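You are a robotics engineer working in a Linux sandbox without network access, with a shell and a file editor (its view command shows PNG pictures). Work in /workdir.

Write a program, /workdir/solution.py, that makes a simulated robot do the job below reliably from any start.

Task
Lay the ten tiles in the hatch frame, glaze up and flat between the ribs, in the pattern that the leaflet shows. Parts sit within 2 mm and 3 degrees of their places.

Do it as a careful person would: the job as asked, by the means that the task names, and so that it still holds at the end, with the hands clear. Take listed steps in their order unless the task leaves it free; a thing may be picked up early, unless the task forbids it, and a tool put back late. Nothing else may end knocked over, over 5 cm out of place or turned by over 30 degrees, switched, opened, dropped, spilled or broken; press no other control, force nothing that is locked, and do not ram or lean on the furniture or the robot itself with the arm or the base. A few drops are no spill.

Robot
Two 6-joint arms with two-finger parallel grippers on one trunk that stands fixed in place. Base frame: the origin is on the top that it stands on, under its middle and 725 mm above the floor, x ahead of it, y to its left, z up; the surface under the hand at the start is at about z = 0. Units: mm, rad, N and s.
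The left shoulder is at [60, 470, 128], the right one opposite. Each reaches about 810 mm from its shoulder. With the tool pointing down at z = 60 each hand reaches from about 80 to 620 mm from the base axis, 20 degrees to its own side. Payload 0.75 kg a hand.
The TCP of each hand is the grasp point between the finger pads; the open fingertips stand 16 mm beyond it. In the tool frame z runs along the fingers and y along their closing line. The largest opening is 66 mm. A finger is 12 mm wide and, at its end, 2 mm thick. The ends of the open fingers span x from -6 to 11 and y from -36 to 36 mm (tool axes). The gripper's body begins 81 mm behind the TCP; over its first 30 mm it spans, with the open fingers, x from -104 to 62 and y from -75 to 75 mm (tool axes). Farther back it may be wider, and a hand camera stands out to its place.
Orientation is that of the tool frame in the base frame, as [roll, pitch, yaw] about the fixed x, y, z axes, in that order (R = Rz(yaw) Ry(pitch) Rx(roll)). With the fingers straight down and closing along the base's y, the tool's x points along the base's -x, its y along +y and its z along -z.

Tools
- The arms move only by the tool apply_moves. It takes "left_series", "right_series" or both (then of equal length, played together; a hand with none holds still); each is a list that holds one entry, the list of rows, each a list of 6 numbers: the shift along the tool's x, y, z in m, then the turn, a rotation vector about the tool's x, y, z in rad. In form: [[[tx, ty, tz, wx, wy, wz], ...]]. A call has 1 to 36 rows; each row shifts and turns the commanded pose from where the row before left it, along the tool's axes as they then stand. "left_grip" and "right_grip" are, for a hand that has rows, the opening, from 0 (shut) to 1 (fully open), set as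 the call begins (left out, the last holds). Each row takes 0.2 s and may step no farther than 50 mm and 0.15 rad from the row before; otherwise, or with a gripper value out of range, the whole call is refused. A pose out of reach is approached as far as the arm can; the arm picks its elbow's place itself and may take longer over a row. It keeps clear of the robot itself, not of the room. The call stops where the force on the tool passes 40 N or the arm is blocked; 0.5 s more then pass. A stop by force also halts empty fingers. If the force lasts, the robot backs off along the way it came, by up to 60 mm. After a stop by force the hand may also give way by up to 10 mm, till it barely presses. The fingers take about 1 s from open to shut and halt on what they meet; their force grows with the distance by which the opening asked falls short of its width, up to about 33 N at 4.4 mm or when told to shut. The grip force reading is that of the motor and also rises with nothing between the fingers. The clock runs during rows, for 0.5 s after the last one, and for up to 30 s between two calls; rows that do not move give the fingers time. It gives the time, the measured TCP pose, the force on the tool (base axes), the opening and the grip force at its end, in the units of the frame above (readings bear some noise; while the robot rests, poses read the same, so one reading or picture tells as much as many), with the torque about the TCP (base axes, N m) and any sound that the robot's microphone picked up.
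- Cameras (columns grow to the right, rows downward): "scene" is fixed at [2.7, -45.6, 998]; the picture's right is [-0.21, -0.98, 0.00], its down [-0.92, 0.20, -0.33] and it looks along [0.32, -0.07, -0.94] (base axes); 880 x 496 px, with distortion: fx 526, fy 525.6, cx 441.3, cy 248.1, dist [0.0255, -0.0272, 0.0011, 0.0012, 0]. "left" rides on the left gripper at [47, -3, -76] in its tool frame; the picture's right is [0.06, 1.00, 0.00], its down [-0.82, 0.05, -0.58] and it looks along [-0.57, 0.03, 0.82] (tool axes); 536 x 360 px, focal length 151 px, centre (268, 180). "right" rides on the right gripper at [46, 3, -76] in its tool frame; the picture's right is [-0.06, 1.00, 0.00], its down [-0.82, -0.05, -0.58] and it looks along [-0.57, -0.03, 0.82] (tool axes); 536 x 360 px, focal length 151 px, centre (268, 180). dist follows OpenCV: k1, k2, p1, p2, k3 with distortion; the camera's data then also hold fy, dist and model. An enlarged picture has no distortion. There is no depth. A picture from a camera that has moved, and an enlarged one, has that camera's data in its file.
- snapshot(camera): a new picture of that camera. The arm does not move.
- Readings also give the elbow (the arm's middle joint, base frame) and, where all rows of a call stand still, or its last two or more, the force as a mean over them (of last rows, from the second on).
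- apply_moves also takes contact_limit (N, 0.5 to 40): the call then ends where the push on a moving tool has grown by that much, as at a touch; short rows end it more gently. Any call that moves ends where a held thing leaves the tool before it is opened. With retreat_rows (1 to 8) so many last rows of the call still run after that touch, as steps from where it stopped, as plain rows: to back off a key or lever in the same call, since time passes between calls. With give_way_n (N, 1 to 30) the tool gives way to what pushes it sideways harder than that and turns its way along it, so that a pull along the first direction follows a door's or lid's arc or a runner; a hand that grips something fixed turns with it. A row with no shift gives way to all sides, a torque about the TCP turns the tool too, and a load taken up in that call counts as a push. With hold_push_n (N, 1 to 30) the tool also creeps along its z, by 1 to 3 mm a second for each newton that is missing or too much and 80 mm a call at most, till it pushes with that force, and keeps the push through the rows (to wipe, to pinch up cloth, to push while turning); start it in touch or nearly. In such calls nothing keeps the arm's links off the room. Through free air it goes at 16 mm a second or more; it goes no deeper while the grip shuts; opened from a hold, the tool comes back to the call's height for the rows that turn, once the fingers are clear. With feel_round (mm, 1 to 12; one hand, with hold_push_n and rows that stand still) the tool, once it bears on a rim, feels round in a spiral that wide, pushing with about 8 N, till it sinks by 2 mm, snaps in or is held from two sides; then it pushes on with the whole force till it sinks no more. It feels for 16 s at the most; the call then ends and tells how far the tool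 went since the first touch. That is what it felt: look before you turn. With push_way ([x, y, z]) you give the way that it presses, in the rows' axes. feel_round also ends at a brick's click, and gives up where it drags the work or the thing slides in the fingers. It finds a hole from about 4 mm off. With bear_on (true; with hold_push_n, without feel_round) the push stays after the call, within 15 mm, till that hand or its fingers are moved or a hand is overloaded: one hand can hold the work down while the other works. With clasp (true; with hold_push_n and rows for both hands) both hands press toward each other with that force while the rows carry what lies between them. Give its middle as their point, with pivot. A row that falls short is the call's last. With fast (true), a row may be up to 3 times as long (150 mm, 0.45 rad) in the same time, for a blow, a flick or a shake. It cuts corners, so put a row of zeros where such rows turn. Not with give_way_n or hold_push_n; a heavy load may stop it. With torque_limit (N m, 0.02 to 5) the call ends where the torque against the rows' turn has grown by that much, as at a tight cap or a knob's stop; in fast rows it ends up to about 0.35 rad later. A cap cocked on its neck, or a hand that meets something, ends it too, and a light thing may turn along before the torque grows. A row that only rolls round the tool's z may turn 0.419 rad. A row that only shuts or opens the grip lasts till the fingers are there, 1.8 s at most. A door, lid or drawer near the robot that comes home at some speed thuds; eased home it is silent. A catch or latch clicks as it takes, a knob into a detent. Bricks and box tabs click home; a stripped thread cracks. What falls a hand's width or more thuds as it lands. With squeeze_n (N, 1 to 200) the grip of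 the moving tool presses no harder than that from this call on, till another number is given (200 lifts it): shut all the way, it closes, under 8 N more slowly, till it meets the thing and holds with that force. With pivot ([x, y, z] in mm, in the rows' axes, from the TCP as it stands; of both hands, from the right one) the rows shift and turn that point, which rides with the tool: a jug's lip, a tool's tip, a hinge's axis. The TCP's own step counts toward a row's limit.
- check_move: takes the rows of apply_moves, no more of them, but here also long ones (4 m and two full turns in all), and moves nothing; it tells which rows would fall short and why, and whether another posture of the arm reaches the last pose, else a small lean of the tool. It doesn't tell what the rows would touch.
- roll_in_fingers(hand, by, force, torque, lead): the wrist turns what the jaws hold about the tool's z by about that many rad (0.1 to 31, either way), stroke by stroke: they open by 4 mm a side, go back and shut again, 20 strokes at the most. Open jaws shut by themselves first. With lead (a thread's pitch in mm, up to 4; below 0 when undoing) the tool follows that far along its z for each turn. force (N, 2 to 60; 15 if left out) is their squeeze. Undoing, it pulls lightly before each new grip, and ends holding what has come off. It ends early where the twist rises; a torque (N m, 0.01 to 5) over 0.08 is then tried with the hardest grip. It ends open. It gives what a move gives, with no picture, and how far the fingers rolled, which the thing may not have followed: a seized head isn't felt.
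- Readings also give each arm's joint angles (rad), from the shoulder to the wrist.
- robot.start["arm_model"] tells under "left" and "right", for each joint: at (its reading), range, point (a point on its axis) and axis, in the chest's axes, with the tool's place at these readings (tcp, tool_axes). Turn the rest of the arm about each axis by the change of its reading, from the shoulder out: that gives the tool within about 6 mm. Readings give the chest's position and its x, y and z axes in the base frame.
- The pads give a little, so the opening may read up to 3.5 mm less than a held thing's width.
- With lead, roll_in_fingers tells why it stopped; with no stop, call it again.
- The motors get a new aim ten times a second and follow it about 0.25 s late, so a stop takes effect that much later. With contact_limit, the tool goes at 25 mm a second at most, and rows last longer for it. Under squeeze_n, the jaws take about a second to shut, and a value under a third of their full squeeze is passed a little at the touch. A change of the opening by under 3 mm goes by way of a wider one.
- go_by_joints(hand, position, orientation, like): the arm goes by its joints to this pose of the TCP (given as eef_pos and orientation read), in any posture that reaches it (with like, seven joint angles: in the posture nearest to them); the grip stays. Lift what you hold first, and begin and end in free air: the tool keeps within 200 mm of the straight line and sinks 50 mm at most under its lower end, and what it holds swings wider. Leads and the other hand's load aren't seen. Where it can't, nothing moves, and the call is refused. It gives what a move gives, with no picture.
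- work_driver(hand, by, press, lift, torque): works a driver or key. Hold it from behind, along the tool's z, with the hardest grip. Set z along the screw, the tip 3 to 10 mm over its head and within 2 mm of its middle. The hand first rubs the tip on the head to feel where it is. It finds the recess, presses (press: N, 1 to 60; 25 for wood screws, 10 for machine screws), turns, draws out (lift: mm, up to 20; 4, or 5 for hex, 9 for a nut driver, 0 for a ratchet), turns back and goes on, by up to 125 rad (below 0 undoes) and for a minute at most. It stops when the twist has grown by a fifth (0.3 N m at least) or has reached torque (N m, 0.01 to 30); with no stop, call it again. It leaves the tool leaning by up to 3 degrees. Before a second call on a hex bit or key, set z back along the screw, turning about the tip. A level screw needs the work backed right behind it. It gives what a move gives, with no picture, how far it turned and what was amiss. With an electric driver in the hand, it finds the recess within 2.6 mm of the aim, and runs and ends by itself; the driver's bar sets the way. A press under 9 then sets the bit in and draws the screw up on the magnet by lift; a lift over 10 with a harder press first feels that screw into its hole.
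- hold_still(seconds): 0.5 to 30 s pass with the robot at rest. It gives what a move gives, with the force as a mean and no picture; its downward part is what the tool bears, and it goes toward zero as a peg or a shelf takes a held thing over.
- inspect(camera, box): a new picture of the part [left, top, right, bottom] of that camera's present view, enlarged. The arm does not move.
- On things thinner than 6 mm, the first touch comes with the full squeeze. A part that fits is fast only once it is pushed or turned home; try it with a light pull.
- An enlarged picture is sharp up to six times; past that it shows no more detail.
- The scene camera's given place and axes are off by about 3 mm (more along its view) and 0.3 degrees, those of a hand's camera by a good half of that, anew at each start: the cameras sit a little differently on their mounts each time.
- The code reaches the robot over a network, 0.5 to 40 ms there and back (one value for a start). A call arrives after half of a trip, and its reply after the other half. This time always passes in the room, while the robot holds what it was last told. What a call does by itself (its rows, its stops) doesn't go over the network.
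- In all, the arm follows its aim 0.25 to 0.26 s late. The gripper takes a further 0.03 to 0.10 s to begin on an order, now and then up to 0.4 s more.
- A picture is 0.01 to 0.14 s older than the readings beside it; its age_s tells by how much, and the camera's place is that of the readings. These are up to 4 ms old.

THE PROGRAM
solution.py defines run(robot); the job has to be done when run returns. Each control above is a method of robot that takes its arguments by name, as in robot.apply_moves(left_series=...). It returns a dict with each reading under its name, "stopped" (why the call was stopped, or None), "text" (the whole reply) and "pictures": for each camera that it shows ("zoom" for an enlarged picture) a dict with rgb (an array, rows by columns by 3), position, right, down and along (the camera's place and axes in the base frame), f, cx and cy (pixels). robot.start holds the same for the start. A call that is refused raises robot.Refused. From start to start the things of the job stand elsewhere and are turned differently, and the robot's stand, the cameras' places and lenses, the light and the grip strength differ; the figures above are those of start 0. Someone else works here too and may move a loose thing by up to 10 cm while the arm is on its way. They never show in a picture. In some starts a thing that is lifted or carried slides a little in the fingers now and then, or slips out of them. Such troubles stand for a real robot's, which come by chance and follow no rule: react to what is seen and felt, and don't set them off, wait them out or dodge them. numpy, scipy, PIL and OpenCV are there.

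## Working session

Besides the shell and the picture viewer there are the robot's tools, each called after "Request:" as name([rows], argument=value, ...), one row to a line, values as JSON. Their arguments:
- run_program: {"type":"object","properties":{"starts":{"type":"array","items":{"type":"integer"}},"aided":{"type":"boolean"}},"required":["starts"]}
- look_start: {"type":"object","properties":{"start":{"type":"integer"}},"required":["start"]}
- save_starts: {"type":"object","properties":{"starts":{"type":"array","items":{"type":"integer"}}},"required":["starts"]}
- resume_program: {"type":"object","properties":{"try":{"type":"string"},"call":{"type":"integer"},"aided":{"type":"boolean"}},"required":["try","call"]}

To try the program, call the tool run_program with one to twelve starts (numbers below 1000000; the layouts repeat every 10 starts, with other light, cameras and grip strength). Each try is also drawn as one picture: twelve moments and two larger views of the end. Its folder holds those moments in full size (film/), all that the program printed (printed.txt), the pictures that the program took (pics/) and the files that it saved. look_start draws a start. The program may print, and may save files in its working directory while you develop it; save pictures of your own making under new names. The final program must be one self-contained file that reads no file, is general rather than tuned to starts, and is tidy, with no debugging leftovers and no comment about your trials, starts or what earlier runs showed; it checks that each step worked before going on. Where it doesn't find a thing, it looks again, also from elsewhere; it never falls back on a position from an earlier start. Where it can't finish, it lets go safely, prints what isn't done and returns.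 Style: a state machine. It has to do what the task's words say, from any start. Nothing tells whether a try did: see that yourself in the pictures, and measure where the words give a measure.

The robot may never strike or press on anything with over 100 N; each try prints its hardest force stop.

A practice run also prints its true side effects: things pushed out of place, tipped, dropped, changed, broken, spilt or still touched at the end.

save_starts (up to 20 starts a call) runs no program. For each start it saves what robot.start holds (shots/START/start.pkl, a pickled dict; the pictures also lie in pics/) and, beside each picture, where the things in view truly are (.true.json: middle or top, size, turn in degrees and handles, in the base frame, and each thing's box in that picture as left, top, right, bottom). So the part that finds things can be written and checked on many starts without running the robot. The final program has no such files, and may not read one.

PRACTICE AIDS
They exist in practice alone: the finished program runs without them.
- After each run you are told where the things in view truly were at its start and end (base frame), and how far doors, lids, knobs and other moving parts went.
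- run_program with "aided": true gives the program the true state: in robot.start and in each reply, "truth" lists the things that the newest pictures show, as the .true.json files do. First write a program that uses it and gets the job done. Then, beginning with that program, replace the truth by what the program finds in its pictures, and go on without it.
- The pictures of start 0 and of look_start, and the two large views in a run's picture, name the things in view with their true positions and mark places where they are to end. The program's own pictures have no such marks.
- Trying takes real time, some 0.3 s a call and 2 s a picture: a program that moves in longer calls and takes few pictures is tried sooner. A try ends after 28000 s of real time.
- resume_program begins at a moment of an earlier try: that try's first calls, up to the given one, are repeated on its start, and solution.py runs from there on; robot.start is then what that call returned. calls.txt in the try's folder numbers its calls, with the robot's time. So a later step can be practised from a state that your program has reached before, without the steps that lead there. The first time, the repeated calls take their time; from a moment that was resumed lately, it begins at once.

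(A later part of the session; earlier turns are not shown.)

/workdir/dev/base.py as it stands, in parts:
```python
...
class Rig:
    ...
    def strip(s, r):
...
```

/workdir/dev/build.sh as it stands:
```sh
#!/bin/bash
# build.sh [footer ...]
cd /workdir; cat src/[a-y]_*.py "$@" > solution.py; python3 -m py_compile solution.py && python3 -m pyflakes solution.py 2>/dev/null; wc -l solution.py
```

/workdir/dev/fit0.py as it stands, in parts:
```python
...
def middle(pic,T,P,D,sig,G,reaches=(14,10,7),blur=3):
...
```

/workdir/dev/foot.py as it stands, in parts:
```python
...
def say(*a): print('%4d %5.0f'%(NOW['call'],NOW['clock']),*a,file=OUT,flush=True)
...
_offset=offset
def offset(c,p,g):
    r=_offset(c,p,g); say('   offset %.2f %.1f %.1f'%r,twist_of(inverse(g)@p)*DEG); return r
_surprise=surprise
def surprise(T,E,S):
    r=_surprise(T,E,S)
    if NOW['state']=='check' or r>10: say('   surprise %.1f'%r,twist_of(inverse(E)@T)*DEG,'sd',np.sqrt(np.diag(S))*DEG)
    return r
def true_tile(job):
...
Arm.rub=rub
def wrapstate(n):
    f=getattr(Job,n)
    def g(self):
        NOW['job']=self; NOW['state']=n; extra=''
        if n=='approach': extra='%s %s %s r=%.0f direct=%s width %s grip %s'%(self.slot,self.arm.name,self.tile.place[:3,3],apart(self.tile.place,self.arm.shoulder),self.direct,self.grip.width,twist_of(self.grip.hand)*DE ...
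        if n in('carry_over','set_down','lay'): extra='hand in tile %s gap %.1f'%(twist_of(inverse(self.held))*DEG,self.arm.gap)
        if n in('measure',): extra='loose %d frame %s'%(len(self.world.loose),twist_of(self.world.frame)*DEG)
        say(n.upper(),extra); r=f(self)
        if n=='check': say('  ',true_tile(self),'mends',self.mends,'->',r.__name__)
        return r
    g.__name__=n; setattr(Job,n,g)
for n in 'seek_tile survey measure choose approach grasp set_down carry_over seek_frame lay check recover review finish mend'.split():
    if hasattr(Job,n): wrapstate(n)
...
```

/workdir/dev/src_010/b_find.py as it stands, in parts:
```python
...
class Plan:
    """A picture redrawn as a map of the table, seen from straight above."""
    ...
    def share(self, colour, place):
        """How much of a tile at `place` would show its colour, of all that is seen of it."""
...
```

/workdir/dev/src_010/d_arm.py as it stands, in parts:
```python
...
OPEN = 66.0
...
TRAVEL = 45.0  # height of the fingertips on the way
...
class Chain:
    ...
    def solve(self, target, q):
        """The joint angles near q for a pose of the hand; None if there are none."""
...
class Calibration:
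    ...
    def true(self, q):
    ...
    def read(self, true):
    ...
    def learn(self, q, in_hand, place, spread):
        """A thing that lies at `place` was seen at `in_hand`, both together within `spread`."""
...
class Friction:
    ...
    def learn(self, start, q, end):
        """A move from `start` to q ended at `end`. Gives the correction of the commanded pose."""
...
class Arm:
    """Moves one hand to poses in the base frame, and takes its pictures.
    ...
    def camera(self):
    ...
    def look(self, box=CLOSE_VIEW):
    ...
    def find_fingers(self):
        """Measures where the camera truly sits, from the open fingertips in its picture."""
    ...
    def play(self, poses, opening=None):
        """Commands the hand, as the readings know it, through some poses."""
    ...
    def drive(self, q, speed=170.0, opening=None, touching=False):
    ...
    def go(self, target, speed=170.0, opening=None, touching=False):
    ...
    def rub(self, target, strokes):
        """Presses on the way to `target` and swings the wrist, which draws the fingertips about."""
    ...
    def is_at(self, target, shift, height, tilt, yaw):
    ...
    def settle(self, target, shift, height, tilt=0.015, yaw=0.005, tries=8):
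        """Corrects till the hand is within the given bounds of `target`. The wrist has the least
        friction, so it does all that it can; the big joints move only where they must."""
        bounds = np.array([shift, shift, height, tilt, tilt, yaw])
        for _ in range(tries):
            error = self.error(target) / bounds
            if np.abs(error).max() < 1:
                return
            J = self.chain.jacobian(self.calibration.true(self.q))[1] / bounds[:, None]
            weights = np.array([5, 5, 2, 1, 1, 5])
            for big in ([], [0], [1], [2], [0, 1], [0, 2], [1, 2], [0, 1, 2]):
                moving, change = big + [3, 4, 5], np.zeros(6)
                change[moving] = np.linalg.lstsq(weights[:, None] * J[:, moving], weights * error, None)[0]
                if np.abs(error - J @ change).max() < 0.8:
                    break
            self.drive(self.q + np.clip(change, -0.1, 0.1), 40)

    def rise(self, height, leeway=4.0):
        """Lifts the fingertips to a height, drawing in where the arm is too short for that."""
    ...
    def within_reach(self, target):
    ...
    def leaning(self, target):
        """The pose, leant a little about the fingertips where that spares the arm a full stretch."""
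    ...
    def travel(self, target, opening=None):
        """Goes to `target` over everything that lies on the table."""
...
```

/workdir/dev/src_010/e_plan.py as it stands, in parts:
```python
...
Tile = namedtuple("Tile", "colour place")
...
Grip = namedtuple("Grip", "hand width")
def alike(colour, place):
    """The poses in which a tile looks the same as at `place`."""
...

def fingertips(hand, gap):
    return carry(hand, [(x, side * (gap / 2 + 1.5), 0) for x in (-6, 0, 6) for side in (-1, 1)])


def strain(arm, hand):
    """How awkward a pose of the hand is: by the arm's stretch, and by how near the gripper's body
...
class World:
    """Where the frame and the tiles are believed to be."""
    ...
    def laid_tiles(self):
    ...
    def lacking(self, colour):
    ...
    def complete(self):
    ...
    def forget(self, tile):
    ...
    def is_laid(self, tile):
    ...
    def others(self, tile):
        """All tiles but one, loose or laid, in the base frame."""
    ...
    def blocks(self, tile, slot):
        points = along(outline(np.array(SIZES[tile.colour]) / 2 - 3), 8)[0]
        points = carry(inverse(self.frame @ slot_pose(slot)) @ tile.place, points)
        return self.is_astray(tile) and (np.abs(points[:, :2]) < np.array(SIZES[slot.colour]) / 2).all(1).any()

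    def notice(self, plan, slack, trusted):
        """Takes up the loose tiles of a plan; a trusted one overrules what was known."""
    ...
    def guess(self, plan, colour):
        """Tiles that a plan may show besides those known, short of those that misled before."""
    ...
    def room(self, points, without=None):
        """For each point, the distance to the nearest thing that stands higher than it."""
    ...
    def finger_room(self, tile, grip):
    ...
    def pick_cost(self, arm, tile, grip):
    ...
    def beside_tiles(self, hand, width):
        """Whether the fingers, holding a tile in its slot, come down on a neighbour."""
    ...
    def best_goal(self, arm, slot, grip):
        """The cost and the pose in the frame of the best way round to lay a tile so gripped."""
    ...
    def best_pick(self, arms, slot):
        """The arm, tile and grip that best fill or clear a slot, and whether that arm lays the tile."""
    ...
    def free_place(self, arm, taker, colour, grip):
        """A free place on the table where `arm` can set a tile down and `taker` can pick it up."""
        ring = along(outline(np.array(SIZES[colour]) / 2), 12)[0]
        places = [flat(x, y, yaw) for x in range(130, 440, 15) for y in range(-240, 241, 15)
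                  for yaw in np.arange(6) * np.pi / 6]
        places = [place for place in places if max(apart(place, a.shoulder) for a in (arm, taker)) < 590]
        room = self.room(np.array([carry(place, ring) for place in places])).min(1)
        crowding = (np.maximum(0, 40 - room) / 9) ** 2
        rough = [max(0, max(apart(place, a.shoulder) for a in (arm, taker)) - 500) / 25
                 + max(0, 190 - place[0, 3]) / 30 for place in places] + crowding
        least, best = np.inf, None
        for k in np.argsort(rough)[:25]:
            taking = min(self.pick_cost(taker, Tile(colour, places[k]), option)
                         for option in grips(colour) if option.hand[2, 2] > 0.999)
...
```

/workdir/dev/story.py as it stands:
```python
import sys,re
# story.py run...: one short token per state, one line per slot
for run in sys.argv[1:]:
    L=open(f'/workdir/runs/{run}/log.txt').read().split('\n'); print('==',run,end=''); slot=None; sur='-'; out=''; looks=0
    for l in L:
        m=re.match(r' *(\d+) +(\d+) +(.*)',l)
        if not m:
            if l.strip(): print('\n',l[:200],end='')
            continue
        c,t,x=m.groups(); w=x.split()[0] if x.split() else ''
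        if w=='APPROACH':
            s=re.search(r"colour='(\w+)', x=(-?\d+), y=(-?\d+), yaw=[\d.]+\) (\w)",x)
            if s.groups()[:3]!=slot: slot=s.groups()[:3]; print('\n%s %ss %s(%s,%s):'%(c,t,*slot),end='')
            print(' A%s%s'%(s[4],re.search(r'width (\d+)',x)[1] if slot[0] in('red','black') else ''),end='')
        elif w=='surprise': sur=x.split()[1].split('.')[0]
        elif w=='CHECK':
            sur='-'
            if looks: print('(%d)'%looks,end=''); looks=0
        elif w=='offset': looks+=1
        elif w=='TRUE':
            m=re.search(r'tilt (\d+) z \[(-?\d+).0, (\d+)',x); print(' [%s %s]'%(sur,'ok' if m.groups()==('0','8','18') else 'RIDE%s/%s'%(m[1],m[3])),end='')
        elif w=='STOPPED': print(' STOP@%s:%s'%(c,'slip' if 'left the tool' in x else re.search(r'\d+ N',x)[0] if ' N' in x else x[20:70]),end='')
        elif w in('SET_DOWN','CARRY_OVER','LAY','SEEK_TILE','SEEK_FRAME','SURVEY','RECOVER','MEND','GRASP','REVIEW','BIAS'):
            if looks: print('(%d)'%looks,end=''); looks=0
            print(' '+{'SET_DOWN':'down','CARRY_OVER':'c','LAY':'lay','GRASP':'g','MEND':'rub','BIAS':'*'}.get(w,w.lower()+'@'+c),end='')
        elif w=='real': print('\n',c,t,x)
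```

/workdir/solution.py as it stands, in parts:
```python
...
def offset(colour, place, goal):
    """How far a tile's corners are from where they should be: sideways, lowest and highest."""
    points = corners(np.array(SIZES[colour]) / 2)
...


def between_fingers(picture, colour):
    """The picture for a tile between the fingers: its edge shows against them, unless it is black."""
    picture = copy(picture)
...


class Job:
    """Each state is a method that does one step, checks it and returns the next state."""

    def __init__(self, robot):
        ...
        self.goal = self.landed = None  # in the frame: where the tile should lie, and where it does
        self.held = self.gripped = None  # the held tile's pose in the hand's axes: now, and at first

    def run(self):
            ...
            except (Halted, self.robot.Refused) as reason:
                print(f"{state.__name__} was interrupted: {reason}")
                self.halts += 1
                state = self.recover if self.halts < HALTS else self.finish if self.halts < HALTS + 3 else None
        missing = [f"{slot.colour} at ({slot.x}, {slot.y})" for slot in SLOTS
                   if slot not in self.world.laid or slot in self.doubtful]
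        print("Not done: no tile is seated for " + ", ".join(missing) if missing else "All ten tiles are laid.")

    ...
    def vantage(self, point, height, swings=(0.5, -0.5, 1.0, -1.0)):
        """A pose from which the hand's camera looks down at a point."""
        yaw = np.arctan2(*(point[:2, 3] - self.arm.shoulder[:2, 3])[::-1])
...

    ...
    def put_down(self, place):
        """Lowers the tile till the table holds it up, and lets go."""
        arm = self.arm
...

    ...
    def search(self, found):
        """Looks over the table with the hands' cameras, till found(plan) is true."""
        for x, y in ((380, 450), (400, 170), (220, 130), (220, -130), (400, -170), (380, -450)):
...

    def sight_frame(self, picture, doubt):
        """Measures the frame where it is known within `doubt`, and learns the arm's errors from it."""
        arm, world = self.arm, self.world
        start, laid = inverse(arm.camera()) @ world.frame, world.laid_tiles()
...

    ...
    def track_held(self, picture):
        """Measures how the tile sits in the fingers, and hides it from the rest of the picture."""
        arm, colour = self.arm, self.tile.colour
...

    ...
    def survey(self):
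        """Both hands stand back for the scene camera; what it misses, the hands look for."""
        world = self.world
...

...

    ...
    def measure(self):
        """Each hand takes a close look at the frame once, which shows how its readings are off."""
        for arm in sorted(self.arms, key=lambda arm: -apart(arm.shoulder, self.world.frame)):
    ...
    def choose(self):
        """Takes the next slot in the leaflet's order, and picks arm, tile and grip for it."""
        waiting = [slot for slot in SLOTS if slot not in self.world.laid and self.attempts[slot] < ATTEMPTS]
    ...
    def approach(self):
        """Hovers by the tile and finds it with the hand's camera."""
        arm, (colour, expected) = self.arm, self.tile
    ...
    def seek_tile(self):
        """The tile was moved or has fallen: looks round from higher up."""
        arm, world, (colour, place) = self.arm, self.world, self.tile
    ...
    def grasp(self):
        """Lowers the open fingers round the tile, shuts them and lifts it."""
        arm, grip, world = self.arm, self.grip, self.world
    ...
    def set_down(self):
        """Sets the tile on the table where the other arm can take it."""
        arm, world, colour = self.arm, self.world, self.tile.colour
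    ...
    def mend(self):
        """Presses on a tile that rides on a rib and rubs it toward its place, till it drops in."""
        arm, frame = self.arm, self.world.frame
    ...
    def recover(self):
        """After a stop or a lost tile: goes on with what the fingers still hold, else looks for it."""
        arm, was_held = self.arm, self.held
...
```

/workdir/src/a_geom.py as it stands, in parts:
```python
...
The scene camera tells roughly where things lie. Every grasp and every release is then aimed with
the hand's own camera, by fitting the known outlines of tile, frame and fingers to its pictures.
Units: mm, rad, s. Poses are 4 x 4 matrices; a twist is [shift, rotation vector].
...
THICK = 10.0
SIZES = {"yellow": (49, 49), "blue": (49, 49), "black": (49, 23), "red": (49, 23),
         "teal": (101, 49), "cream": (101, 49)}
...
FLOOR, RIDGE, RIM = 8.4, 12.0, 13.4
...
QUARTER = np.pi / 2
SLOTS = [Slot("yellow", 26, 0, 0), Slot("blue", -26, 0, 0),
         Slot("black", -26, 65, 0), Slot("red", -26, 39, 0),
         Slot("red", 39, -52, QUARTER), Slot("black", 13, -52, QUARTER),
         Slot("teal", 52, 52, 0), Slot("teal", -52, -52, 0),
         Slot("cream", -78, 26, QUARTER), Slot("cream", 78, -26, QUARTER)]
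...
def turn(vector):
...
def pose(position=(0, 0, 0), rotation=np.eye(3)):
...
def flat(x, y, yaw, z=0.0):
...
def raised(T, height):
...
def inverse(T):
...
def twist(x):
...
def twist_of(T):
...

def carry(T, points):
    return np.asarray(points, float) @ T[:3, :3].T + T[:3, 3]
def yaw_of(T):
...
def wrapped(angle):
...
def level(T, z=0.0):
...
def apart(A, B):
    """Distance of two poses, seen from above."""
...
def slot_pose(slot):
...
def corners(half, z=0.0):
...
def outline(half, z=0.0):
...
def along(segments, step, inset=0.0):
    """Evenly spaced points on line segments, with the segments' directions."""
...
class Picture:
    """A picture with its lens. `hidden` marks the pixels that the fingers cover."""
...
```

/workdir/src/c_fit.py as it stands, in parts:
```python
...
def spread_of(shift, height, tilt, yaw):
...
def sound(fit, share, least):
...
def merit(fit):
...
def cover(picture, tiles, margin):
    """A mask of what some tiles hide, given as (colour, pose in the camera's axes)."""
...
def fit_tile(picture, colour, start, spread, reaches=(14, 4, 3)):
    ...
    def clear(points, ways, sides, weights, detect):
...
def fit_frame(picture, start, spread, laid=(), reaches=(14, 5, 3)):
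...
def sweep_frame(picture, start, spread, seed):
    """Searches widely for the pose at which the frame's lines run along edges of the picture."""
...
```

```bash
cd /workdir && python3 - <<'EOF'
import re
def sub(path, old, new, count=1):
    s=open(path).read(); assert s.count(old)>=1, (path, old[:60]); assert count!=1 or s.count(old)==1,(path,old[:60],s.count(old)); open(path,'w').write(s.replace(old,new))

# ---- geometry
sub('src/a_geom.py','''def carry(T, points):''','''def adjoint(T):
    """Turns a twist in a thing's axes into one in those of a part that it carries at T."""
    R = T[:3, :3].T
    return np.block([[R, R @ np.cross(np.eye(3), T[:3, 3]).T], [0 * R, R]])


def carry(T, points):''')

# ---- arm
sub('src/d_arm.py','''        """Corrects till the hand is within the given bounds of `target`. The wrist has the least
        friction, so it does all that it can; the big joints move only where they must."""
        bounds = np.array([shift, shift, height, tilt, tilt, yaw])
        for _ in range(tries):
            error = self.error(target) / bounds
            if np.abs(error).max() < 1:
                return
''','''        """Corrects toward the given bounds of `target`; False if something holds the hand up.
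        The wrist has the least friction, so the big joints move only where they must."""
        bounds = np.array([shift, shift, height, tilt, tilt, yaw])
        friction, first = copy(self.friction), self.error(target) / bounds
        for moves in range(tries):
            error = self.error(target) / bounds
            if np.abs(error).max() < 1:
                break
            if moves >= 2 and first[2] < -1 and error[2] < min(-1, 0.75 * first[2]):
                self.friction = friction
                return False
''')
sub('src/d_arm.py','''            self.drive(self.q + np.clip(change, -0.1, 0.1), 40)
''','''            self.drive(self.q + np.clip(change, -0.1, 0.1), 40)
        return True
''')

# ---- plan
sub('src/e_plan.py','''def fingertips(hand, gap):''','''def footprint(colour, place, margin=0.0):
    return carry(place, along(outline(np.array(SIZES[colour]) / 2 + margin), 8)[0])


def fingertips(hand, gap):''')
sub('src/e_plan.py','''        points = along(outline(np.array(SIZES[tile.colour]) / 2 - 3), 8)[0]
        points = carry(inverse(self.frame @ slot_pose(slot)) @ tile.place, points)
''','''        points = footprint(tile.colour, inverse(self.frame @ slot_pose(slot)) @ tile.place, -3)
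''')
sub('src/e_plan.py','''        ring = along(outline(np.array(SIZES[colour]) / 2), 12)[0]
''','''        ring = footprint(colour, np.eye(4))
''')
EOF
cat > src/f_job.py <<'EOF'


# ---------------------------------------------------------------- the state machine

ATTEMPTS = 12  # picks and searches for one slot
SETBACKS = 3  # failed tries to lower a held tile, before it is set down and picked anew
RUBS = 6  # on a tile that doesn't lie flat
HALTS = 40
TRACKED = spread_of(0.7, 0.5, 0.003, 0.004)  # doubt in a pose that was measured a moment ago
KNOWN = spread_of(4, 0.1, 0.001, 0.02)  # in the frame's pose, on coming back to it
LANDED = spread_of(2, 2, 0.1, 0.04)  # in the pose of a tile that was let go over its slot
SEATED = spread_of(0.35, 0.05, 0.001, 0.008)  # in that of a tile between its ribs
# Doubt in the pose of a held tile, in the hand's axes: as it was gripped, and after it has slid.
GRIPPED = np.diag([0.5, 0.3, 0.4, 0.006, 0.012, 0.008]) ** 2
SLID_WIDE = np.diag([3, 0.4, 3, 0.01, 0.1, 0.01]) ** 2
SLID_NARROW = np.diag([0.7, 0.4, 3, 0.01, 0.02, 0.01]) ** 2


def offset(colour, place, goal):
    """How far a tile's corners are from where they should be: sideways, lowest and highest."""
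    points = corners(np.array(SIZES[colour]) / 2)
    shifts = carry(inverse(goal) @ place, points) - points
    return np.abs(shifts[:, :2]).max(), shifts[:, 2].min(), shifts[:, 2].max()


def between_fingers(picture, colour):
    """The picture for a tile between the fingers: its edge shows against them, unless it is black."""
    picture = copy(picture)
    picture.hidden = picture.hidden & (colour == "black")
    return picture


def without_tile(picture, colour, T, margin):
    picture = copy(picture)
    picture.hidden = picture.hidden | cover(picture, [(colour, T)], margin)
    return picture


def vantage(arm, point, height, swings=(0.5, -0.5, 1.0, -1.0)):
    """A pose from which the hand's camera looks down at a point."""
    yaw = np.arctan2(*(point[:2, 3] - arm.shoulder[:2, 3])[::-1])
    views = [arm.within_reach(flat(*point[:2, 3], yaw + swing, height) @ pose((-35, 0, 0))) for swing in swings]
    return min(views, key=lambda view: strain(arm, view))


def slant_views(arm, place):
    """A cost and two poses from which the camera looks across a tile from opposite corners."""
    pairs = []
    for yaw in np.arange(0.5, 4) * QUARTER + yaw_of(place):
        wanted = [flat(*place[:2, 3], yaw, TRAVEL) @ pose((-28, side, 0)) for side in (-55, 55)]
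        views = [arm.within_reach(view) for view in wanted]
        cost = sum(strain(arm, view) + apart(view, wish) / 2 for view, wish in zip(views, wanted))
        pairs.append((cost + abs(wrapped(yaw - yaw_of(arm.hand()))), views))
    return min(pairs, key=lambda pair: pair[0])


class Job:
    """Each state is a method that does one step, checks it and returns the next state."""

    def __init__(self, robot):
        self.robot, self.world = robot, World()
        self.arms = [Arm(robot, "left"), Arm(robot, "right")]
        self.arm, self.parked, self.calibrated = self.arms[0], set(), set()
        self.attempts, self.rubs = dict.fromkeys(SLOTS, 0), dict.fromkeys(SLOTS, 0)
        self.halts, self.setbacks, self.reviewed = 0, 0, False
        self.unchecked = set()  # filled slots that are to be looked at
        self.seated = set()  # those whose tiles were seen to lie flat
        self.slot = self.tile = self.tile_spread = self.grip = self.direct = None
        self.goal = self.landed = None  # in the frame: where the tile should lie, and where it does
        self.held = self.gripped = None  # the held tile's pose in the hand's axes: now, and at first

    def run(self):
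        state = self.survey
        while state is not None:
            try:
                state = state()
            except (Halted, self.robot.Refused, np.linalg.LinAlgError) as reason:
                print(f"{state.__name__} was interrupted: {reason}")
                self.halts += 1
                state = self.recover if self.halts < HALTS else self.finish if self.halts < HALTS + 3 else None
        missing = [f"{slot.colour} at ({slot.x}, {slot.y})" for slot in SLOTS if slot not in self.seated]
        print("Not done: no tile was seen seated for " + ", ".join(missing) if missing else "All ten tiles are laid.")

    # ---- arms

    def other(self):
        return self.arms[1 - self.arms.index(self.arm)]

    def park(self, arm):
        if arm not in self.parked:
            height = 220 if self.held is None or arm is not self.arm else TRAVEL
            arm.travel(flat(300, 1.1 * arm.shoulder[1, 3], np.pi, height))
            self.parked.add(arm)

    def take_turn(self, arm):
        self.arm = arm
        self.park(self.other())
        self.parked.discard(arm)

    def is_holding(self):
        return abs(self.arm.gap - self.grip.width) < 5

    def put_down(self, place):
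        """Lowers the tile till the table holds it up, and lets go."""
        arm = self.arm
        arm.go(raised(place, 8) @ inverse(self.held), 70)
        for height in (-3, -6, -9, -12):
            target = raised(place, height) @ inverse(self.held)
            arm.go(target, 20, touching=True)
            if arm.error(target)[2] < -3.5:
                break
        self.held = None
        arm.grip(self.grip.width + 14)
        arm.rise(TRAVEL)

    # ---- looking

    def scene_plan(self):
        picture = Picture(self.robot.snapshot(camera="scene")["pictures"]["scene"])
        return Plan(picture, picture.place)

    def plan_round(self, picture, place):
        x, y, z = place[:3, 3]
        return Plan(picture, self.arm.camera(), (x - 200, x + 200, y - 200, y + 200), 1.5, z + THICK)

    def search(self, found):
        """Looks over the table with the hands' cameras, till found(plan) is true."""
        for x, y in ((380, 450), (400, 170), (220, 130), (220, -130), (400, -170), (380, -450)):
            self.take_turn(self.arms[y < 0] if self.held is None else self.arm)
            self.arm.travel(vantage(self.arm, flat(x, y, 0), 170 if self.held is None else 70))
            self.arm.find_fingers()
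            if found(Plan(self.arm.look(None), self.arm.camera())):
                return

    def sight_frame(self, picture, doubt=KNOWN):
        """Measures the frame where it is known within `doubt`, and learns the arm's errors from it.
        Gives the fit, or None."""
        arm, world = self.arm, self.world
        start, laid = inverse(arm.camera()) @ world.frame, world.laid_tiles()
        spread = arm.calibration.doubt(arm.q, world.frame) + doubt
        fit = fit_frame(picture, start, spread, laid)
        for seed in range(3):
            if sound(fit, 0.85, 40):
                break
            swept = sweep_frame(picture, start, spread, seed)
            fit = max(fit, fit_frame(picture, swept, spread_of(4, 3, 0.02, 0.02), laid), key=merit)
        if not sound(fit, 0.66, 30):
            return None
        arm.calibration.learn(arm.q, arm.mount @ fit.pose, level(world.frame), fit.spread + doubt)
        world.frame = arm.camera() @ fit.pose
        return fit

    def track_frame(self, picture, way):
        """Measures the frame again after the hand has gone a short way. Gives the fit, or None."""
        arm, world = self.arm, self.world
        start, spread = inverse(arm.camera()) @ world.frame, TRACKED * (1 + way / 60) ** 2
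        fit = fit_frame(picture, start, spread, world.laid_tiles(), (9, 4, 3))
        if not sound(fit, 0.6, 18):
            return self.sight_frame(picture)
        world.frame = arm.camera() @ fit.pose
        return fit

    def track_held(self, picture):
        """Measures how the tile sits in the fingers, and hides it from the rest of the picture."""
        arm, colour = self.arm, self.tile.colour
        if not self.is_holding():
            return False
        start, axes = inverse(arm.mount) @ self.gripped, adjoint(pose(rotation=self.gripped[:3, :3]))
        tight, loose = (axes @ spread @ axes.T
                        for spread in (GRIPPED, SLID_WIDE if SIZES[colour][1] > 30 else SLID_NARROW))
        firm = fit_tile(between_fingers(picture, colour), colour, start, tight, (5, 3))
        slid = fit_tile(between_fingers(picture, colour), colour, start, loose, (16, 4, 3))
        has_slid = merit(slid) > merit(firm) - 1 and surprise(slid.pose, start, tight + slid.spread) > 14
        fit = slid if has_slid else firm
        if not sound(fit, 0.35, 5):
            return False
        self.held = arm.mount @ fit.pose
        picture.hidden |= cover(picture, [(colour, fit.pose)], 1.0)
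        return True

    def find_tile(self, picture):
        """The wanted tile's fit in a picture, and whether it lies flat on the table."""
        arm, world, (colour, expected) = self.arm, self.world, self.tile
        plan, options = self.plan_round(picture, expected), []
        guesses = sorted(plan.guesses(colour, world.others(self.tile)), key=lambda guess: apart(guess, expected))
        for place in guesses[:2] + [expected]:
            place = max(alike(colour, place), key=lambda option: option[:3, 0] @ expected[:3, 0])
            doubt = arm.calibration.doubt(arm.q, place) + spread_of(4, 0.1, 0.001, 0.08)
            ray = arm.camera()[:3, 3] - carry(place, (0, 0, THICK))
            crowded = world.room(footprint(colour, level(place)), self.tile).min() < 6
            for height in (0, 5, 12, 19) if crowded else (0,):
                start = pose(ray * (height - place[2, 3]) / ray[2]) @ level(place, place[2, 3])
                spread = doubt + spread_of(2, 4, 0.15, 0) * (height > 0)
                fit = fit_tile(picture, colour, inverse(arm.camera()) @ start, spread, (16, 6, 3))
                seen = arm.camera() @ fit.pose
                if not sound(fit, 0.58, 12) or plan.share(colour, seen) < 0.25 or world.is_laid(Tile(colour, seen)):
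                    continue
                on_table = height == 0 and world.room(level(seen)[:3, 3], self.tile) > 5
                if on_table and sound(fit, 0.9, 20):
                    return fit, True
                options.append((fit.agree / fit.seen + 0.002 * fit.agree + 0.12 * on_table, fit, on_table))
        return max(options, key=lambda option: option[0])[1:] if options else (None, False)

    def track_tile(self):
        arm, (colour, place) = self.arm, self.tile
        fit = fit_tile(between_fingers(arm.look(), colour), colour, inverse(arm.camera()) @ place,
                       self.tile_spread + spread_of(1.5, 0.5, 0.004, 0.015))
        if sound(fit, 0.45, 7):
            self.update_tile(arm.camera() @ fit.pose, fit.spread)
        return sound(fit, 0.45, 7)

    def measure_laid(self):
        """Looks at the slot's tile from two sides. Gives its pose in the frame, that pose's
        covariance, and in how many of the pictures it was seen."""
        arm, world, colour = self.arm, self.world, self.slot.colour
        place, spread, sights = self.goal, LANDED, 0
        for view in slant_views(arm, world.frame @ self.goal)[1]:
            way = apart(view, arm.hand())
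            arm.go(view, 120, OPEN)
            picture = arm.look()
            rest = without_tile(picture, colour, inverse(arm.camera()) @ world.frame @ place, 2.5)
            frame = self.track_frame(rest, way)
            if frame is None:
                continue
            both = spread + 4 * adjoint(place) @ frame.spread @ adjoint(place).T + spread_of(0.15, 0.15, 0.002, 0.002)
            fit = fit_tile(picture, colour, frame.pose @ place, both)
            if sound(fit, 0.56, 10):
                gain = spread @ np.linalg.inv(both)
                place = place @ twist(gain @ twist_of(inverse(frame.pose @ place) @ fit.pose))
                spread, sights = spread - gain @ (both - fit.spread) @ gain.T, sights + 1
        return place, spread, sights

    # ---- keeping account

    def update_tile(self, place, spread=None):
        self.world.forget(self.tile)
        self.tile, self.tile_spread = Tile(self.tile.colour, place), spread
        self.world.loose.append(self.tile)

    def count_as_laid(self):
        self.world.forget(self.tile)
        self.world.laid[self.slot] = self.goal
        self.unchecked.add(self.slot)

    def can_be_rubbed_in(self):
        """Whether the tile lies so near its slot that a rub is better than a new grip."""
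        world, (colour, place) = self.world, self.tile
        if colour != self.slot.colour:
            return False
        self.landed = inverse(world.frame) @ place
        self.goal = min(alike(colour, slot_pose(self.slot)), key=lambda goal: offset(colour, self.landed, goal)[0])
        failures = sum(apart(hand, place) < 25 for _, hand in world.failed_grips)
        return offset(colour, self.landed, self.goal)[0] < (12 if self.rubs[self.slot] <= failures else 3.5)

    # ---- states

    def survey(self):
        """Both hands stand back for the scene camera; what it misses, the hands look for."""
        world = self.world
        for arm in sorted(self.arms, key=lambda arm: apart(arm.hand(), arm.shoulder)):
            arm.find_fingers()
            self.park(arm)
        plans, before = [self.scene_plan()], world.frame
        world.frame, world.loose = plans[0].frame(), []
        world.notice(plans[0], 1.0, trusted=True)

        def found(plan):
            plans.append(plan)
            world.frame = plan.frame() if world.frame is None else world.frame
            world.notice(plan, 1.7, trusted=False)
            return world.complete()

        if not world.complete():
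            self.search(found)
        world.frame = before if world.frame is None else world.frame
        if world.frame is None:
            return self.finish
        for colour, plan in product(SIZES, plans):
            if sum(tile.colour == colour for tile in world.loose) < world.lacking(colour):
                world.loose += world.guess(plan, colour)[:1]
        return self.calibrate

    def calibrate(self):
        """Each hand takes a close look at the frame once, which shows how its readings are off."""
        for arm in sorted(self.arms, key=lambda arm: -apart(arm.shoulder, self.world.frame)):
            if arm not in self.calibrated:
                self.take_turn(arm)
                arm.travel(vantage(arm, self.world.frame, 110))
                self.sight_frame(arm.look(), spread_of(6, 0.1, 0.001, 0.025))
                self.calibrated.add(arm)
        return self.choose

    def choose(self):
        """Takes the next slot in the leaflet's order, and picks arm, tile and grip for it."""
        if self.unchecked:
            return self.revisit
        waiting = [slot for slot in SLOTS if slot not in self.world.laid and self.attempts[slot] < ATTEMPTS]
        if not waiting:
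            return self.review
        self.slot = waiting[0]
        self.attempts[self.slot] += 1
        best = self.world.best_pick(self.arms, self.slot)
        if best is None:
            self.attempts[self.slot] += 3
            return self.survey
        arm, self.tile, self.grip, self.direct = best
        self.take_turn(arm)
        return self.approach

    def approach(self):
        """Hovers by the tile and finds it with the hand's camera."""
        arm, world, (colour, expected) = self.arm, self.world, self.tile
        behind = 8 if SIZES[colour][0] > OPEN else 22
        arm.travel(level(expected @ self.grip.hand, TRAVEL + expected[2, 3]) @ pose((-behind, 0, 0)), OPEN)
        arm.find_fingers()
        picture = arm.look()
        fit, on_table = self.find_tile(picture)
        if fit is None:
            world.misleading.append(self.tile)
            return self.seek_tile
        seen = arm.camera() @ fit.pose
        moved = apart(seen, expected) > 30 or abs(wrapped(yaw_of(seen) - yaw_of(expected))) > 0.25
        if on_table:
            doubt = spread_of(60, 0.1, 0.001, 0.5) if moved else spread_of(9, 0.1, 0.001, 0.05)
            arm.calibration.learn(arm.q, arm.mount @ fit.pose, level(seen if moved else expected), fit.spread + doubt)
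        on_frame = not on_table and self.sight_frame(without_tile(picture, colour, fit.pose, 2.5))
        self.update_tile(arm.camera() @ fit.pose, fit.spread)
        if on_frame and self.can_be_rubbed_in():
            self.count_as_laid()
            return self.rub_in
        moved |= abs(self.tile.place[2, 3] - expected[2, 3]) > 6
        return self.choose if moved or np.isinf(world.pick_cost(arm, self.tile, self.grip)) else self.grasp

    def seek_tile(self):
        """The tile was moved or has fallen: looks round from higher up."""
        arm, world, (colour, place) = self.arm, self.world, self.tile
        world.forget(self.tile)
        for swings in ((0.5, -0.5), (2.1, -2.1)):
            arm.travel(vantage(arm, place, 150, swings), OPEN)
            found = world.guess(self.plan_round(arm.look(None), level(place, 4)), colour)
            if found:
                world.loose.append(found[0])
                return self.choose
        return self.survey

    def grasp(self):
        """Lowers the open fingers round the tile, shuts them and lifts it."""
        arm, grip, world = self.arm, self.grip, self.world
        opening = grip.width + 2 * np.clip(world.finger_room(self.tile, grip) - 4, 2.5, 7.5)
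        slack = min(1.5, (opening - grip.width) / 5)

        def target(height):
            return arm.leaning(raised(self.tile.place @ grip.hand, height))

        def lower(height, leeway):
            arm.go(target(height), 70 if height else 30, opening)
            for _ in range(4):
                if not self.track_tile():
                    return False
                if arm.is_at(target(height), slack, leeway, 0.025, 0.02):
                    return True
                if not arm.settle(target(height), 0.8 * slack, 0.8 * leeway, 0.02, 0.015, tries=4) and not height:
                    break
            return arm.is_at(target(height), 2 * slack, 2 * leeway, 0.05, 0.05)

        if lower(14, 2.5) and lower(0, 0.7):
            arm.grip(0)
            if self.is_holding():
                held = inverse(arm.hand()) @ self.tile.place
                squared = turn(np.cross(held[:3, :3] @ grip.hand[:3, 1], (0, 1, 0))) @ held[:3, :3]
                self.held = self.gripped = pose(held[:3, 3] * (1, 0, 1), squared)
                self.setbacks = 0
                world.forget(self.tile)
                arm.rise(TRAVEL + self.tile.place[2, 3] / 2)
                return self.carry_over if self.direct else self.set_down
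            arm.grip(opening)
        world.failed_grips.append((arm, target(0)))
        arm.rise(TRAVEL)
        return self.choose

    def set_down(self):
        """Sets the tile on the table where the other arm can take it."""
        arm, world, colour = self.arm, self.world, self.tile.colour
        self.parked.discard(arm)
        grip = Grip(inverse(self.held), self.grip.width)
        places = (world.free_place(arm, taker, colour, grip) for taker in (self.other(), arm))
        place = next((place for place in places if place is not None), level(self.tile.place))
        arm.travel(raised(place, 10) @ inverse(self.held))
        self.track_held(arm.look())
        if not self.is_holding():
            return self.recover
        self.put_down(place)
        self.update_tile(place)
        return self.choose

    def carry_over(self):
        """Brings the tile over its slot and finds the frame from there; after a setback, from
        higher up and nearer the frame's middle."""
        arm, world = self.arm, self.world
        self.parked.discard(arm)
        cost, self.goal = world.best_goal(arm, self.slot, Grip(inverse(self.held), self.grip.width))
        if np.isinf(cost):
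            return self.set_down
        aside = pose(self.setbacks * np.r_[-0.3 * self.goal[:2, 3], 12])
        arm.travel(world.frame @ aside @ raised(self.goal, 40) @ inverse(self.held))
        picture = arm.look()
        if not self.track_held(picture):
            return self.recover
        return self.lay if self.sight_frame(picture) else self.seek_frame

    def seek_frame(self):
        """The frame is not seen under the hand: steps aside and looks for it."""
        world = self.world

        def found(plan):
            frame = plan.frame()
            world.frame = world.frame if frame is None else frame
            return frame is not None

        self.park(self.arm)
        if not found(self.scene_plan()):
            self.search(found)
        return self.set_back

    def lay(self):
        """Lowers the tile in two stages, squaring it to the slot in each, and lets go just over the ribs."""
        arm, world, colour = self.arm, self.world, self.tile.colour
        hand, lowest = self.goal @ inverse(self.held), RIDGE - FLOOR + 0.6
        if world.beside_tiles(world.frame @ hand, self.grip.width):
            lowest = max(lowest, FLOOR + THICK + 1.0 - fingertips(hand, self.grip.width)[:, 2].min())

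        def target(height):
            return world.frame @ raised(self.goal, height) @ inverse(self.held)

        for height, sideways, leeway in ((15, 1.4, 2.0), (lowest, 0.6, 1.2)):
            way, free = np.linalg.norm(arm.error(target(height))[:3]), True
            arm.go(target(height), 60 if height > 12 else 25)
            for lenience in np.linspace(1, 2, 7):
                picture = arm.look()
                if not self.track_held(picture):
                    return self.recover
                if not self.track_frame(picture, way):
                    return self.set_back
                off, low, high = offset(colour, inverse(world.frame) @ arm.hand() @ self.held, self.goal)
                if off < 2.5 and high < 2.4 or off < lenience * sideways and (low + high) / 2 < height + lenience * leeway:
                    break
                if height < 12 and (off > 4 or not free) or lenience == 2:
                    return self.set_back
                way, free = 0, arm.settle(target(height), 0.65 * sideways, leeway, tries=4)
        self.held, self.rubs[self.slot] = None, 0
        self.count_as_laid()
        arm.grip(self.grip.width + 7)
        return self.check

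    def set_back(self):
        """The tile didn't get to its slot: starts over, or sets it down and checks those that are laid."""
        self.setbacks += 1
        self.arm.rise(TRAVEL)
        if self.setbacks < SETBACKS:
            return self.carry_over
        self.attempts[self.slot] += 2
        self.unchecked = set(self.world.laid)
        return self.set_down

    def check(self):
        """Judges whether the tile lies flat between its ribs. One that rides on a rib stands
        2 to 4 mm high there; each rub makes that less likely, so the bounds grow with the rubs."""
        world, slot = self.world, self.slot
        self.arm.rise(TRAVEL - 5)
        self.landed, spread, sights = self.measure_laid()
        (off, _, high), trust = offset(slot.colour, self.landed, self.goal), min(self.rubs[slot], 3)
        self.seated.discard(slot)
        if sights >= (2 if trust < 2 else 1) and high < 1.0 + 0.5 * trust and off < 1.3 + 0.3 * trust:
            error = twist_of(inverse(self.goal) @ self.landed)
            world.laid[slot] = self.goal @ twist(SEATED @ np.linalg.solve(spread + SEATED, error))
            self.seated.add(slot)
            if world.loose:
                world.notice(self.scene_plan(), 1.0, trusted=True)
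        elif self.rubs[slot] < RUBS:
            if sights == 2 and off < 3.5:
                return self.rub_in
            world.loose.append(Tile(slot.colour, world.frame @ world.laid.pop(slot)))
        self.unchecked.discard(slot)
        return self.choose

    def rub_in(self):
        """Presses on a tile that rides on a rib and rubs it toward its place, till it drops in."""
        arm, frame = self.arm, self.world.frame
        self.rubs[self.slot] += 1
        top, yaw = carry(frame @ self.landed, (0, 0, THICK)), yaw_of(arm.hand())
        hands = [arm.leaning(flat(*top[:2], yaw + k * QUARTER / 2, top[2])) for k in range(-3, 4)]
        hand = min(hands, key=lambda hand: strain(arm, raised(hand, 10)) + abs(wrapped(yaw_of(hand) - yaw)))
        arm.go(arm.within_reach(raised(hand, 20)), 120, 0)
        arm.go(raised(hand, 5), 40)
        arm.settle(raised(hand, 5), 2.0, 2.0, 0.05, 0.2, tries=3)
        back = (frame @ self.goal - frame @ self.landed)[:2, 3]
        angles = np.arctan2(back[1], back[0]) + np.arange(17) * np.pi / 4
        sizes = np.linspace(1, 0.3, len(angles)) * min(10, 4 + 2 * self.rubs[self.slot])
        arm.rub(raised(hand, -4.5), [*(back + sizes[:, None] * np.c_[np.cos(angles), np.sin(angles)]), back])
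        arm.go(raised(hand, 12), 60, touching=True)
        return self.check

    def revisit(self):
        """Goes back to a laid tile for a check."""
        self.slot = min(self.unchecked, key=SLOTS.index)
        self.goal = slot_pose(self.slot)
        place = self.world.frame @ self.goal
        self.take_turn(min(self.arms, key=lambda arm: slant_views(arm, place)[0] + 2 * (arm is not self.arm)))
        self.arm.travel(slant_views(self.arm, place)[1][0], OPEN)
        self.sight_frame(self.arm.look())
        return self.check

    def recover(self):
        """After a stop or a lost tile: goes on with what the fingers still hold, else looks for it."""
        arm, was_held = self.arm, self.held
        self.parked.clear()
        arm.play([arm.command] * 6)
        if was_held is not None and self.is_holding():
            arm.rise(TRAVEL)
            return self.set_back if self.direct and self.track_held(arm.look()) else self.set_down
        self.held = None
        if was_held is not None:
            self.update_tile(level(arm.hand() @ was_held))
        arm.rise(TRAVEL)
        arm.grip(OPEN)
        return self.survey if was_held is None else self.seek_tile

    def review(self):
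        """Once at the end: checks every tile again, and gives each empty slot more tries."""
        if self.reviewed:
            return self.finish
        self.reviewed, self.unchecked = True, set(self.world.laid)
        self.attempts = dict.fromkeys(SLOTS, ATTEMPTS // 2)
        self.rubs = {slot: min(rubs + 1, 3) for slot, rubs in self.rubs.items()}
        return self.choose

    def finish(self):
        """Sets down what is still held, and takes the hands away."""
        if self.held is not None and self.is_holding():
            self.set_down()
        self.held = None
        for arm in self.arms:
            self.park(arm)
        return None


def run(robot):
    Job(robot).run()
EOF
python3 - <<'EOF'
s=open('/workdir/dev/foot.py').read()
s=s.replace("if NOW['state']=='check' or r>10:","if r>10:")
s=s.replace("if n in('measure',)","if n in('calibrate',)")
s=s.replace("if n=='check': say('  ',true_tile(self),'mends',self.mends,'->',r.__name__)","if n=='check': say('  ',true_tile(self),'rubs',self.rubs[self.slot],'->',r.__name__,'SEATED' if self.slot in self.seated else 'NO')")
s=s.replace("'seek_tile survey measure choose approach grasp set_down carry_over seek_frame lay check recover review finish mend'","'seek_tile survey calibrate choose approach grasp set_down carry_over seek_frame lay set_back check revisit recover review finish rub_in'")
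s=s.replace("""def wrapstate(n):""","""_settle=Arm.settle
def settle(self,target,*a,**k):
    e=self.error(target); r=_settle(self,target,*a,**k); say('     settle' if r else '     BLOCKED',e*DEG,'->',self.error(target)*DEG); return r
Arm.settle=settle
_ml=Job.measure_laid
def measure_laid(self):
    r=_ml(self); say('   verdict %d %.1f %.1f %.1f'%(r[2],*_offset(self.slot.colour,r[0],self.goal))); return r
Job.measure_laid=measure_laid
def wrapstate(n):""")
s=s.replace("        say(n.upper(),extra); r=f(self)\n","        say(n.upper(),extra); r=f(self)\n        if n=='revisit': say('   REVISITED',self.slot.colour,self.slot.x,self.slot.y,self.arm.name)\n")
s=s.replace("r=_offset(c,p,g); say(","r=_offset(c,p,g)\n    if NOW['state']!='check': say(").replace("twist_of(inverse(g)@p)*DEG); return r","twist_of(inverse(g)@p)*DEG)\n    return r")
open('/workdir/dev/foot.py','w').write(s)
open('/workdir/dev/story.py','w').write('''import sys,re
# story.py run...: one short token per state, one line per slot
for run in sys.argv[1:]:
    L=open(f'/workdir/runs/{run}/log.txt').read().split('\\n'); print('==',run,end=''); slot=None; ver='-'; looks=0
    for l in L:
        m=re.match(r' *(\\d+) +(\\d+) +(.*)',l)
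        if not m:
            if l.strip(): print('\\n',l[:200],end='')
            continue
        c,t,x=m.groups(); w=x.split()[0] if x.split() else ''
        if w=='APPROACH':
            s=re.search(r"colour='(\\w+)', x=(-?\\d+), y=(-?\\d+), yaw=[\\d.]+\\) (\\w)",x)
            if s.groups()[:3]!=slot: slot=s.groups()[:3]; print('\\n%s %ss %s(%s,%s):'%(c,t,*slot),end='')
            print(' A%s%s'%(s[4],re.search(r'width (\\d+)',x)[1] if slot[0] in('red','black') else ''),end='')
        elif w=='REVISITED': print(' %s%s'%(x.split()[1][:3],x.split()[4][0]),end='')
        elif w=='verdict': v=x.split(); ver=('' if v[1]=='2' else 'n'+v[1]+' ')+v[2]+'/'+v[4]
        elif w=='CHECK':
            if looks: print('(%d)'%looks,end=''); looks=0
        elif w=='offset': looks+=1
        elif w=='BLOCKED': print(' blocked@'+c,end='')
        elif w in('TRUE','rubs'):
            m=re.search(r'tilt (\\d+) z \\[(-?\\d+).0, (\\d+)',x); print(' [%s%s%s]'%(ver,'' if not m or m.groups()==('0','8','18') else ' RIDE%s/%s'%(m[1],m[3]),'' if 'SEATED' in x else '?'),end='')
        elif w=='STOPPED': print(' STOP@%s:%s'%(c,'slip' if 'left the tool' in x else re.search(r'\\d+ N',x)[0] if ' N' in x else x[20:70]),end='')
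        elif w in('SET_DOWN','CARRY_OVER','LAY','SEEK_TILE','SEEK_FRAME','SURVEY','RECOVER','RUB_IN','GRASP','REVIEW','BIAS','SET_BACK'):
            if looks: print('(%d)'%looks,end=''); looks=0
            if w=='REVIEW': print('\\n%s %ss'%(c,t),end='')
            print(' '+{'SET_DOWN':'down','CARRY_OVER':'c','LAY':'lay','GRASP':'g','RUB_IN':'rub','BIAS':'*'}.get(w,w.lower()+'@'+c),end='')
        elif w=='real': print('\\n',c,t,x)
''')
EOF
dev/build.sh dev/foot.py; grep -n "def offset" -A4 dev/foot.py; awk 'length>120' src/*.py
```

```text
1813 solution.py
33:def offset(c,p,g):
34-    r=_offset(c,p,g)
35-    if NOW['state']!='check': say('   offset %.2f %.1f %.1f'%r,twist_of(inverse(g)@p)*DEG)
36-    return r
37-_surprise=surprise
                if off < 2.5 and high < 2.4 or off < lenience * sideways and (low + high) / 2 < height + lenience * leeway:
```

```bash
cd /workdir && python3 - <<'EOF'
def sub(path, old, new):
    s=open(path).read(); assert s.count(old)==1,(path,old[:60],s.count(old)); open(path,'w').write(s.replace(old,new))
sub('src/f_job.py','''                if off < 2.5 and high < 2.4 or off < lenience * sideways and (low + high) / 2 < height + lenience * leeway:
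                    break
''','''                between_ribs, above = off < 2.5 and high < 2.4, (low + high) / 2 - height
                if between_ribs or off < lenience * sideways and above < lenience * leeway:
                    break
''')
sub('src/f_job.py','''        elif self.rubs[slot] < RUBS:
            if sights == 2 and off < 3.5:
                return self.rub_in
            world.loose.append(Tile(slot.colour, world.frame @ world.laid.pop(slot)))
''','''        elif self.rubs[slot] < RUBS and sights == 2 and off < 3.5:
            return self.rub_in
        elif self.rubs[slot] < RUBS and self.attempts[slot] < ATTEMPTS:
            world.loose.append(Tile(slot.colour, world.frame @ world.laid.pop(slot)))
''')
EOF
dev/build.sh dev/foot.py
```

```text
1814 solution.py
```

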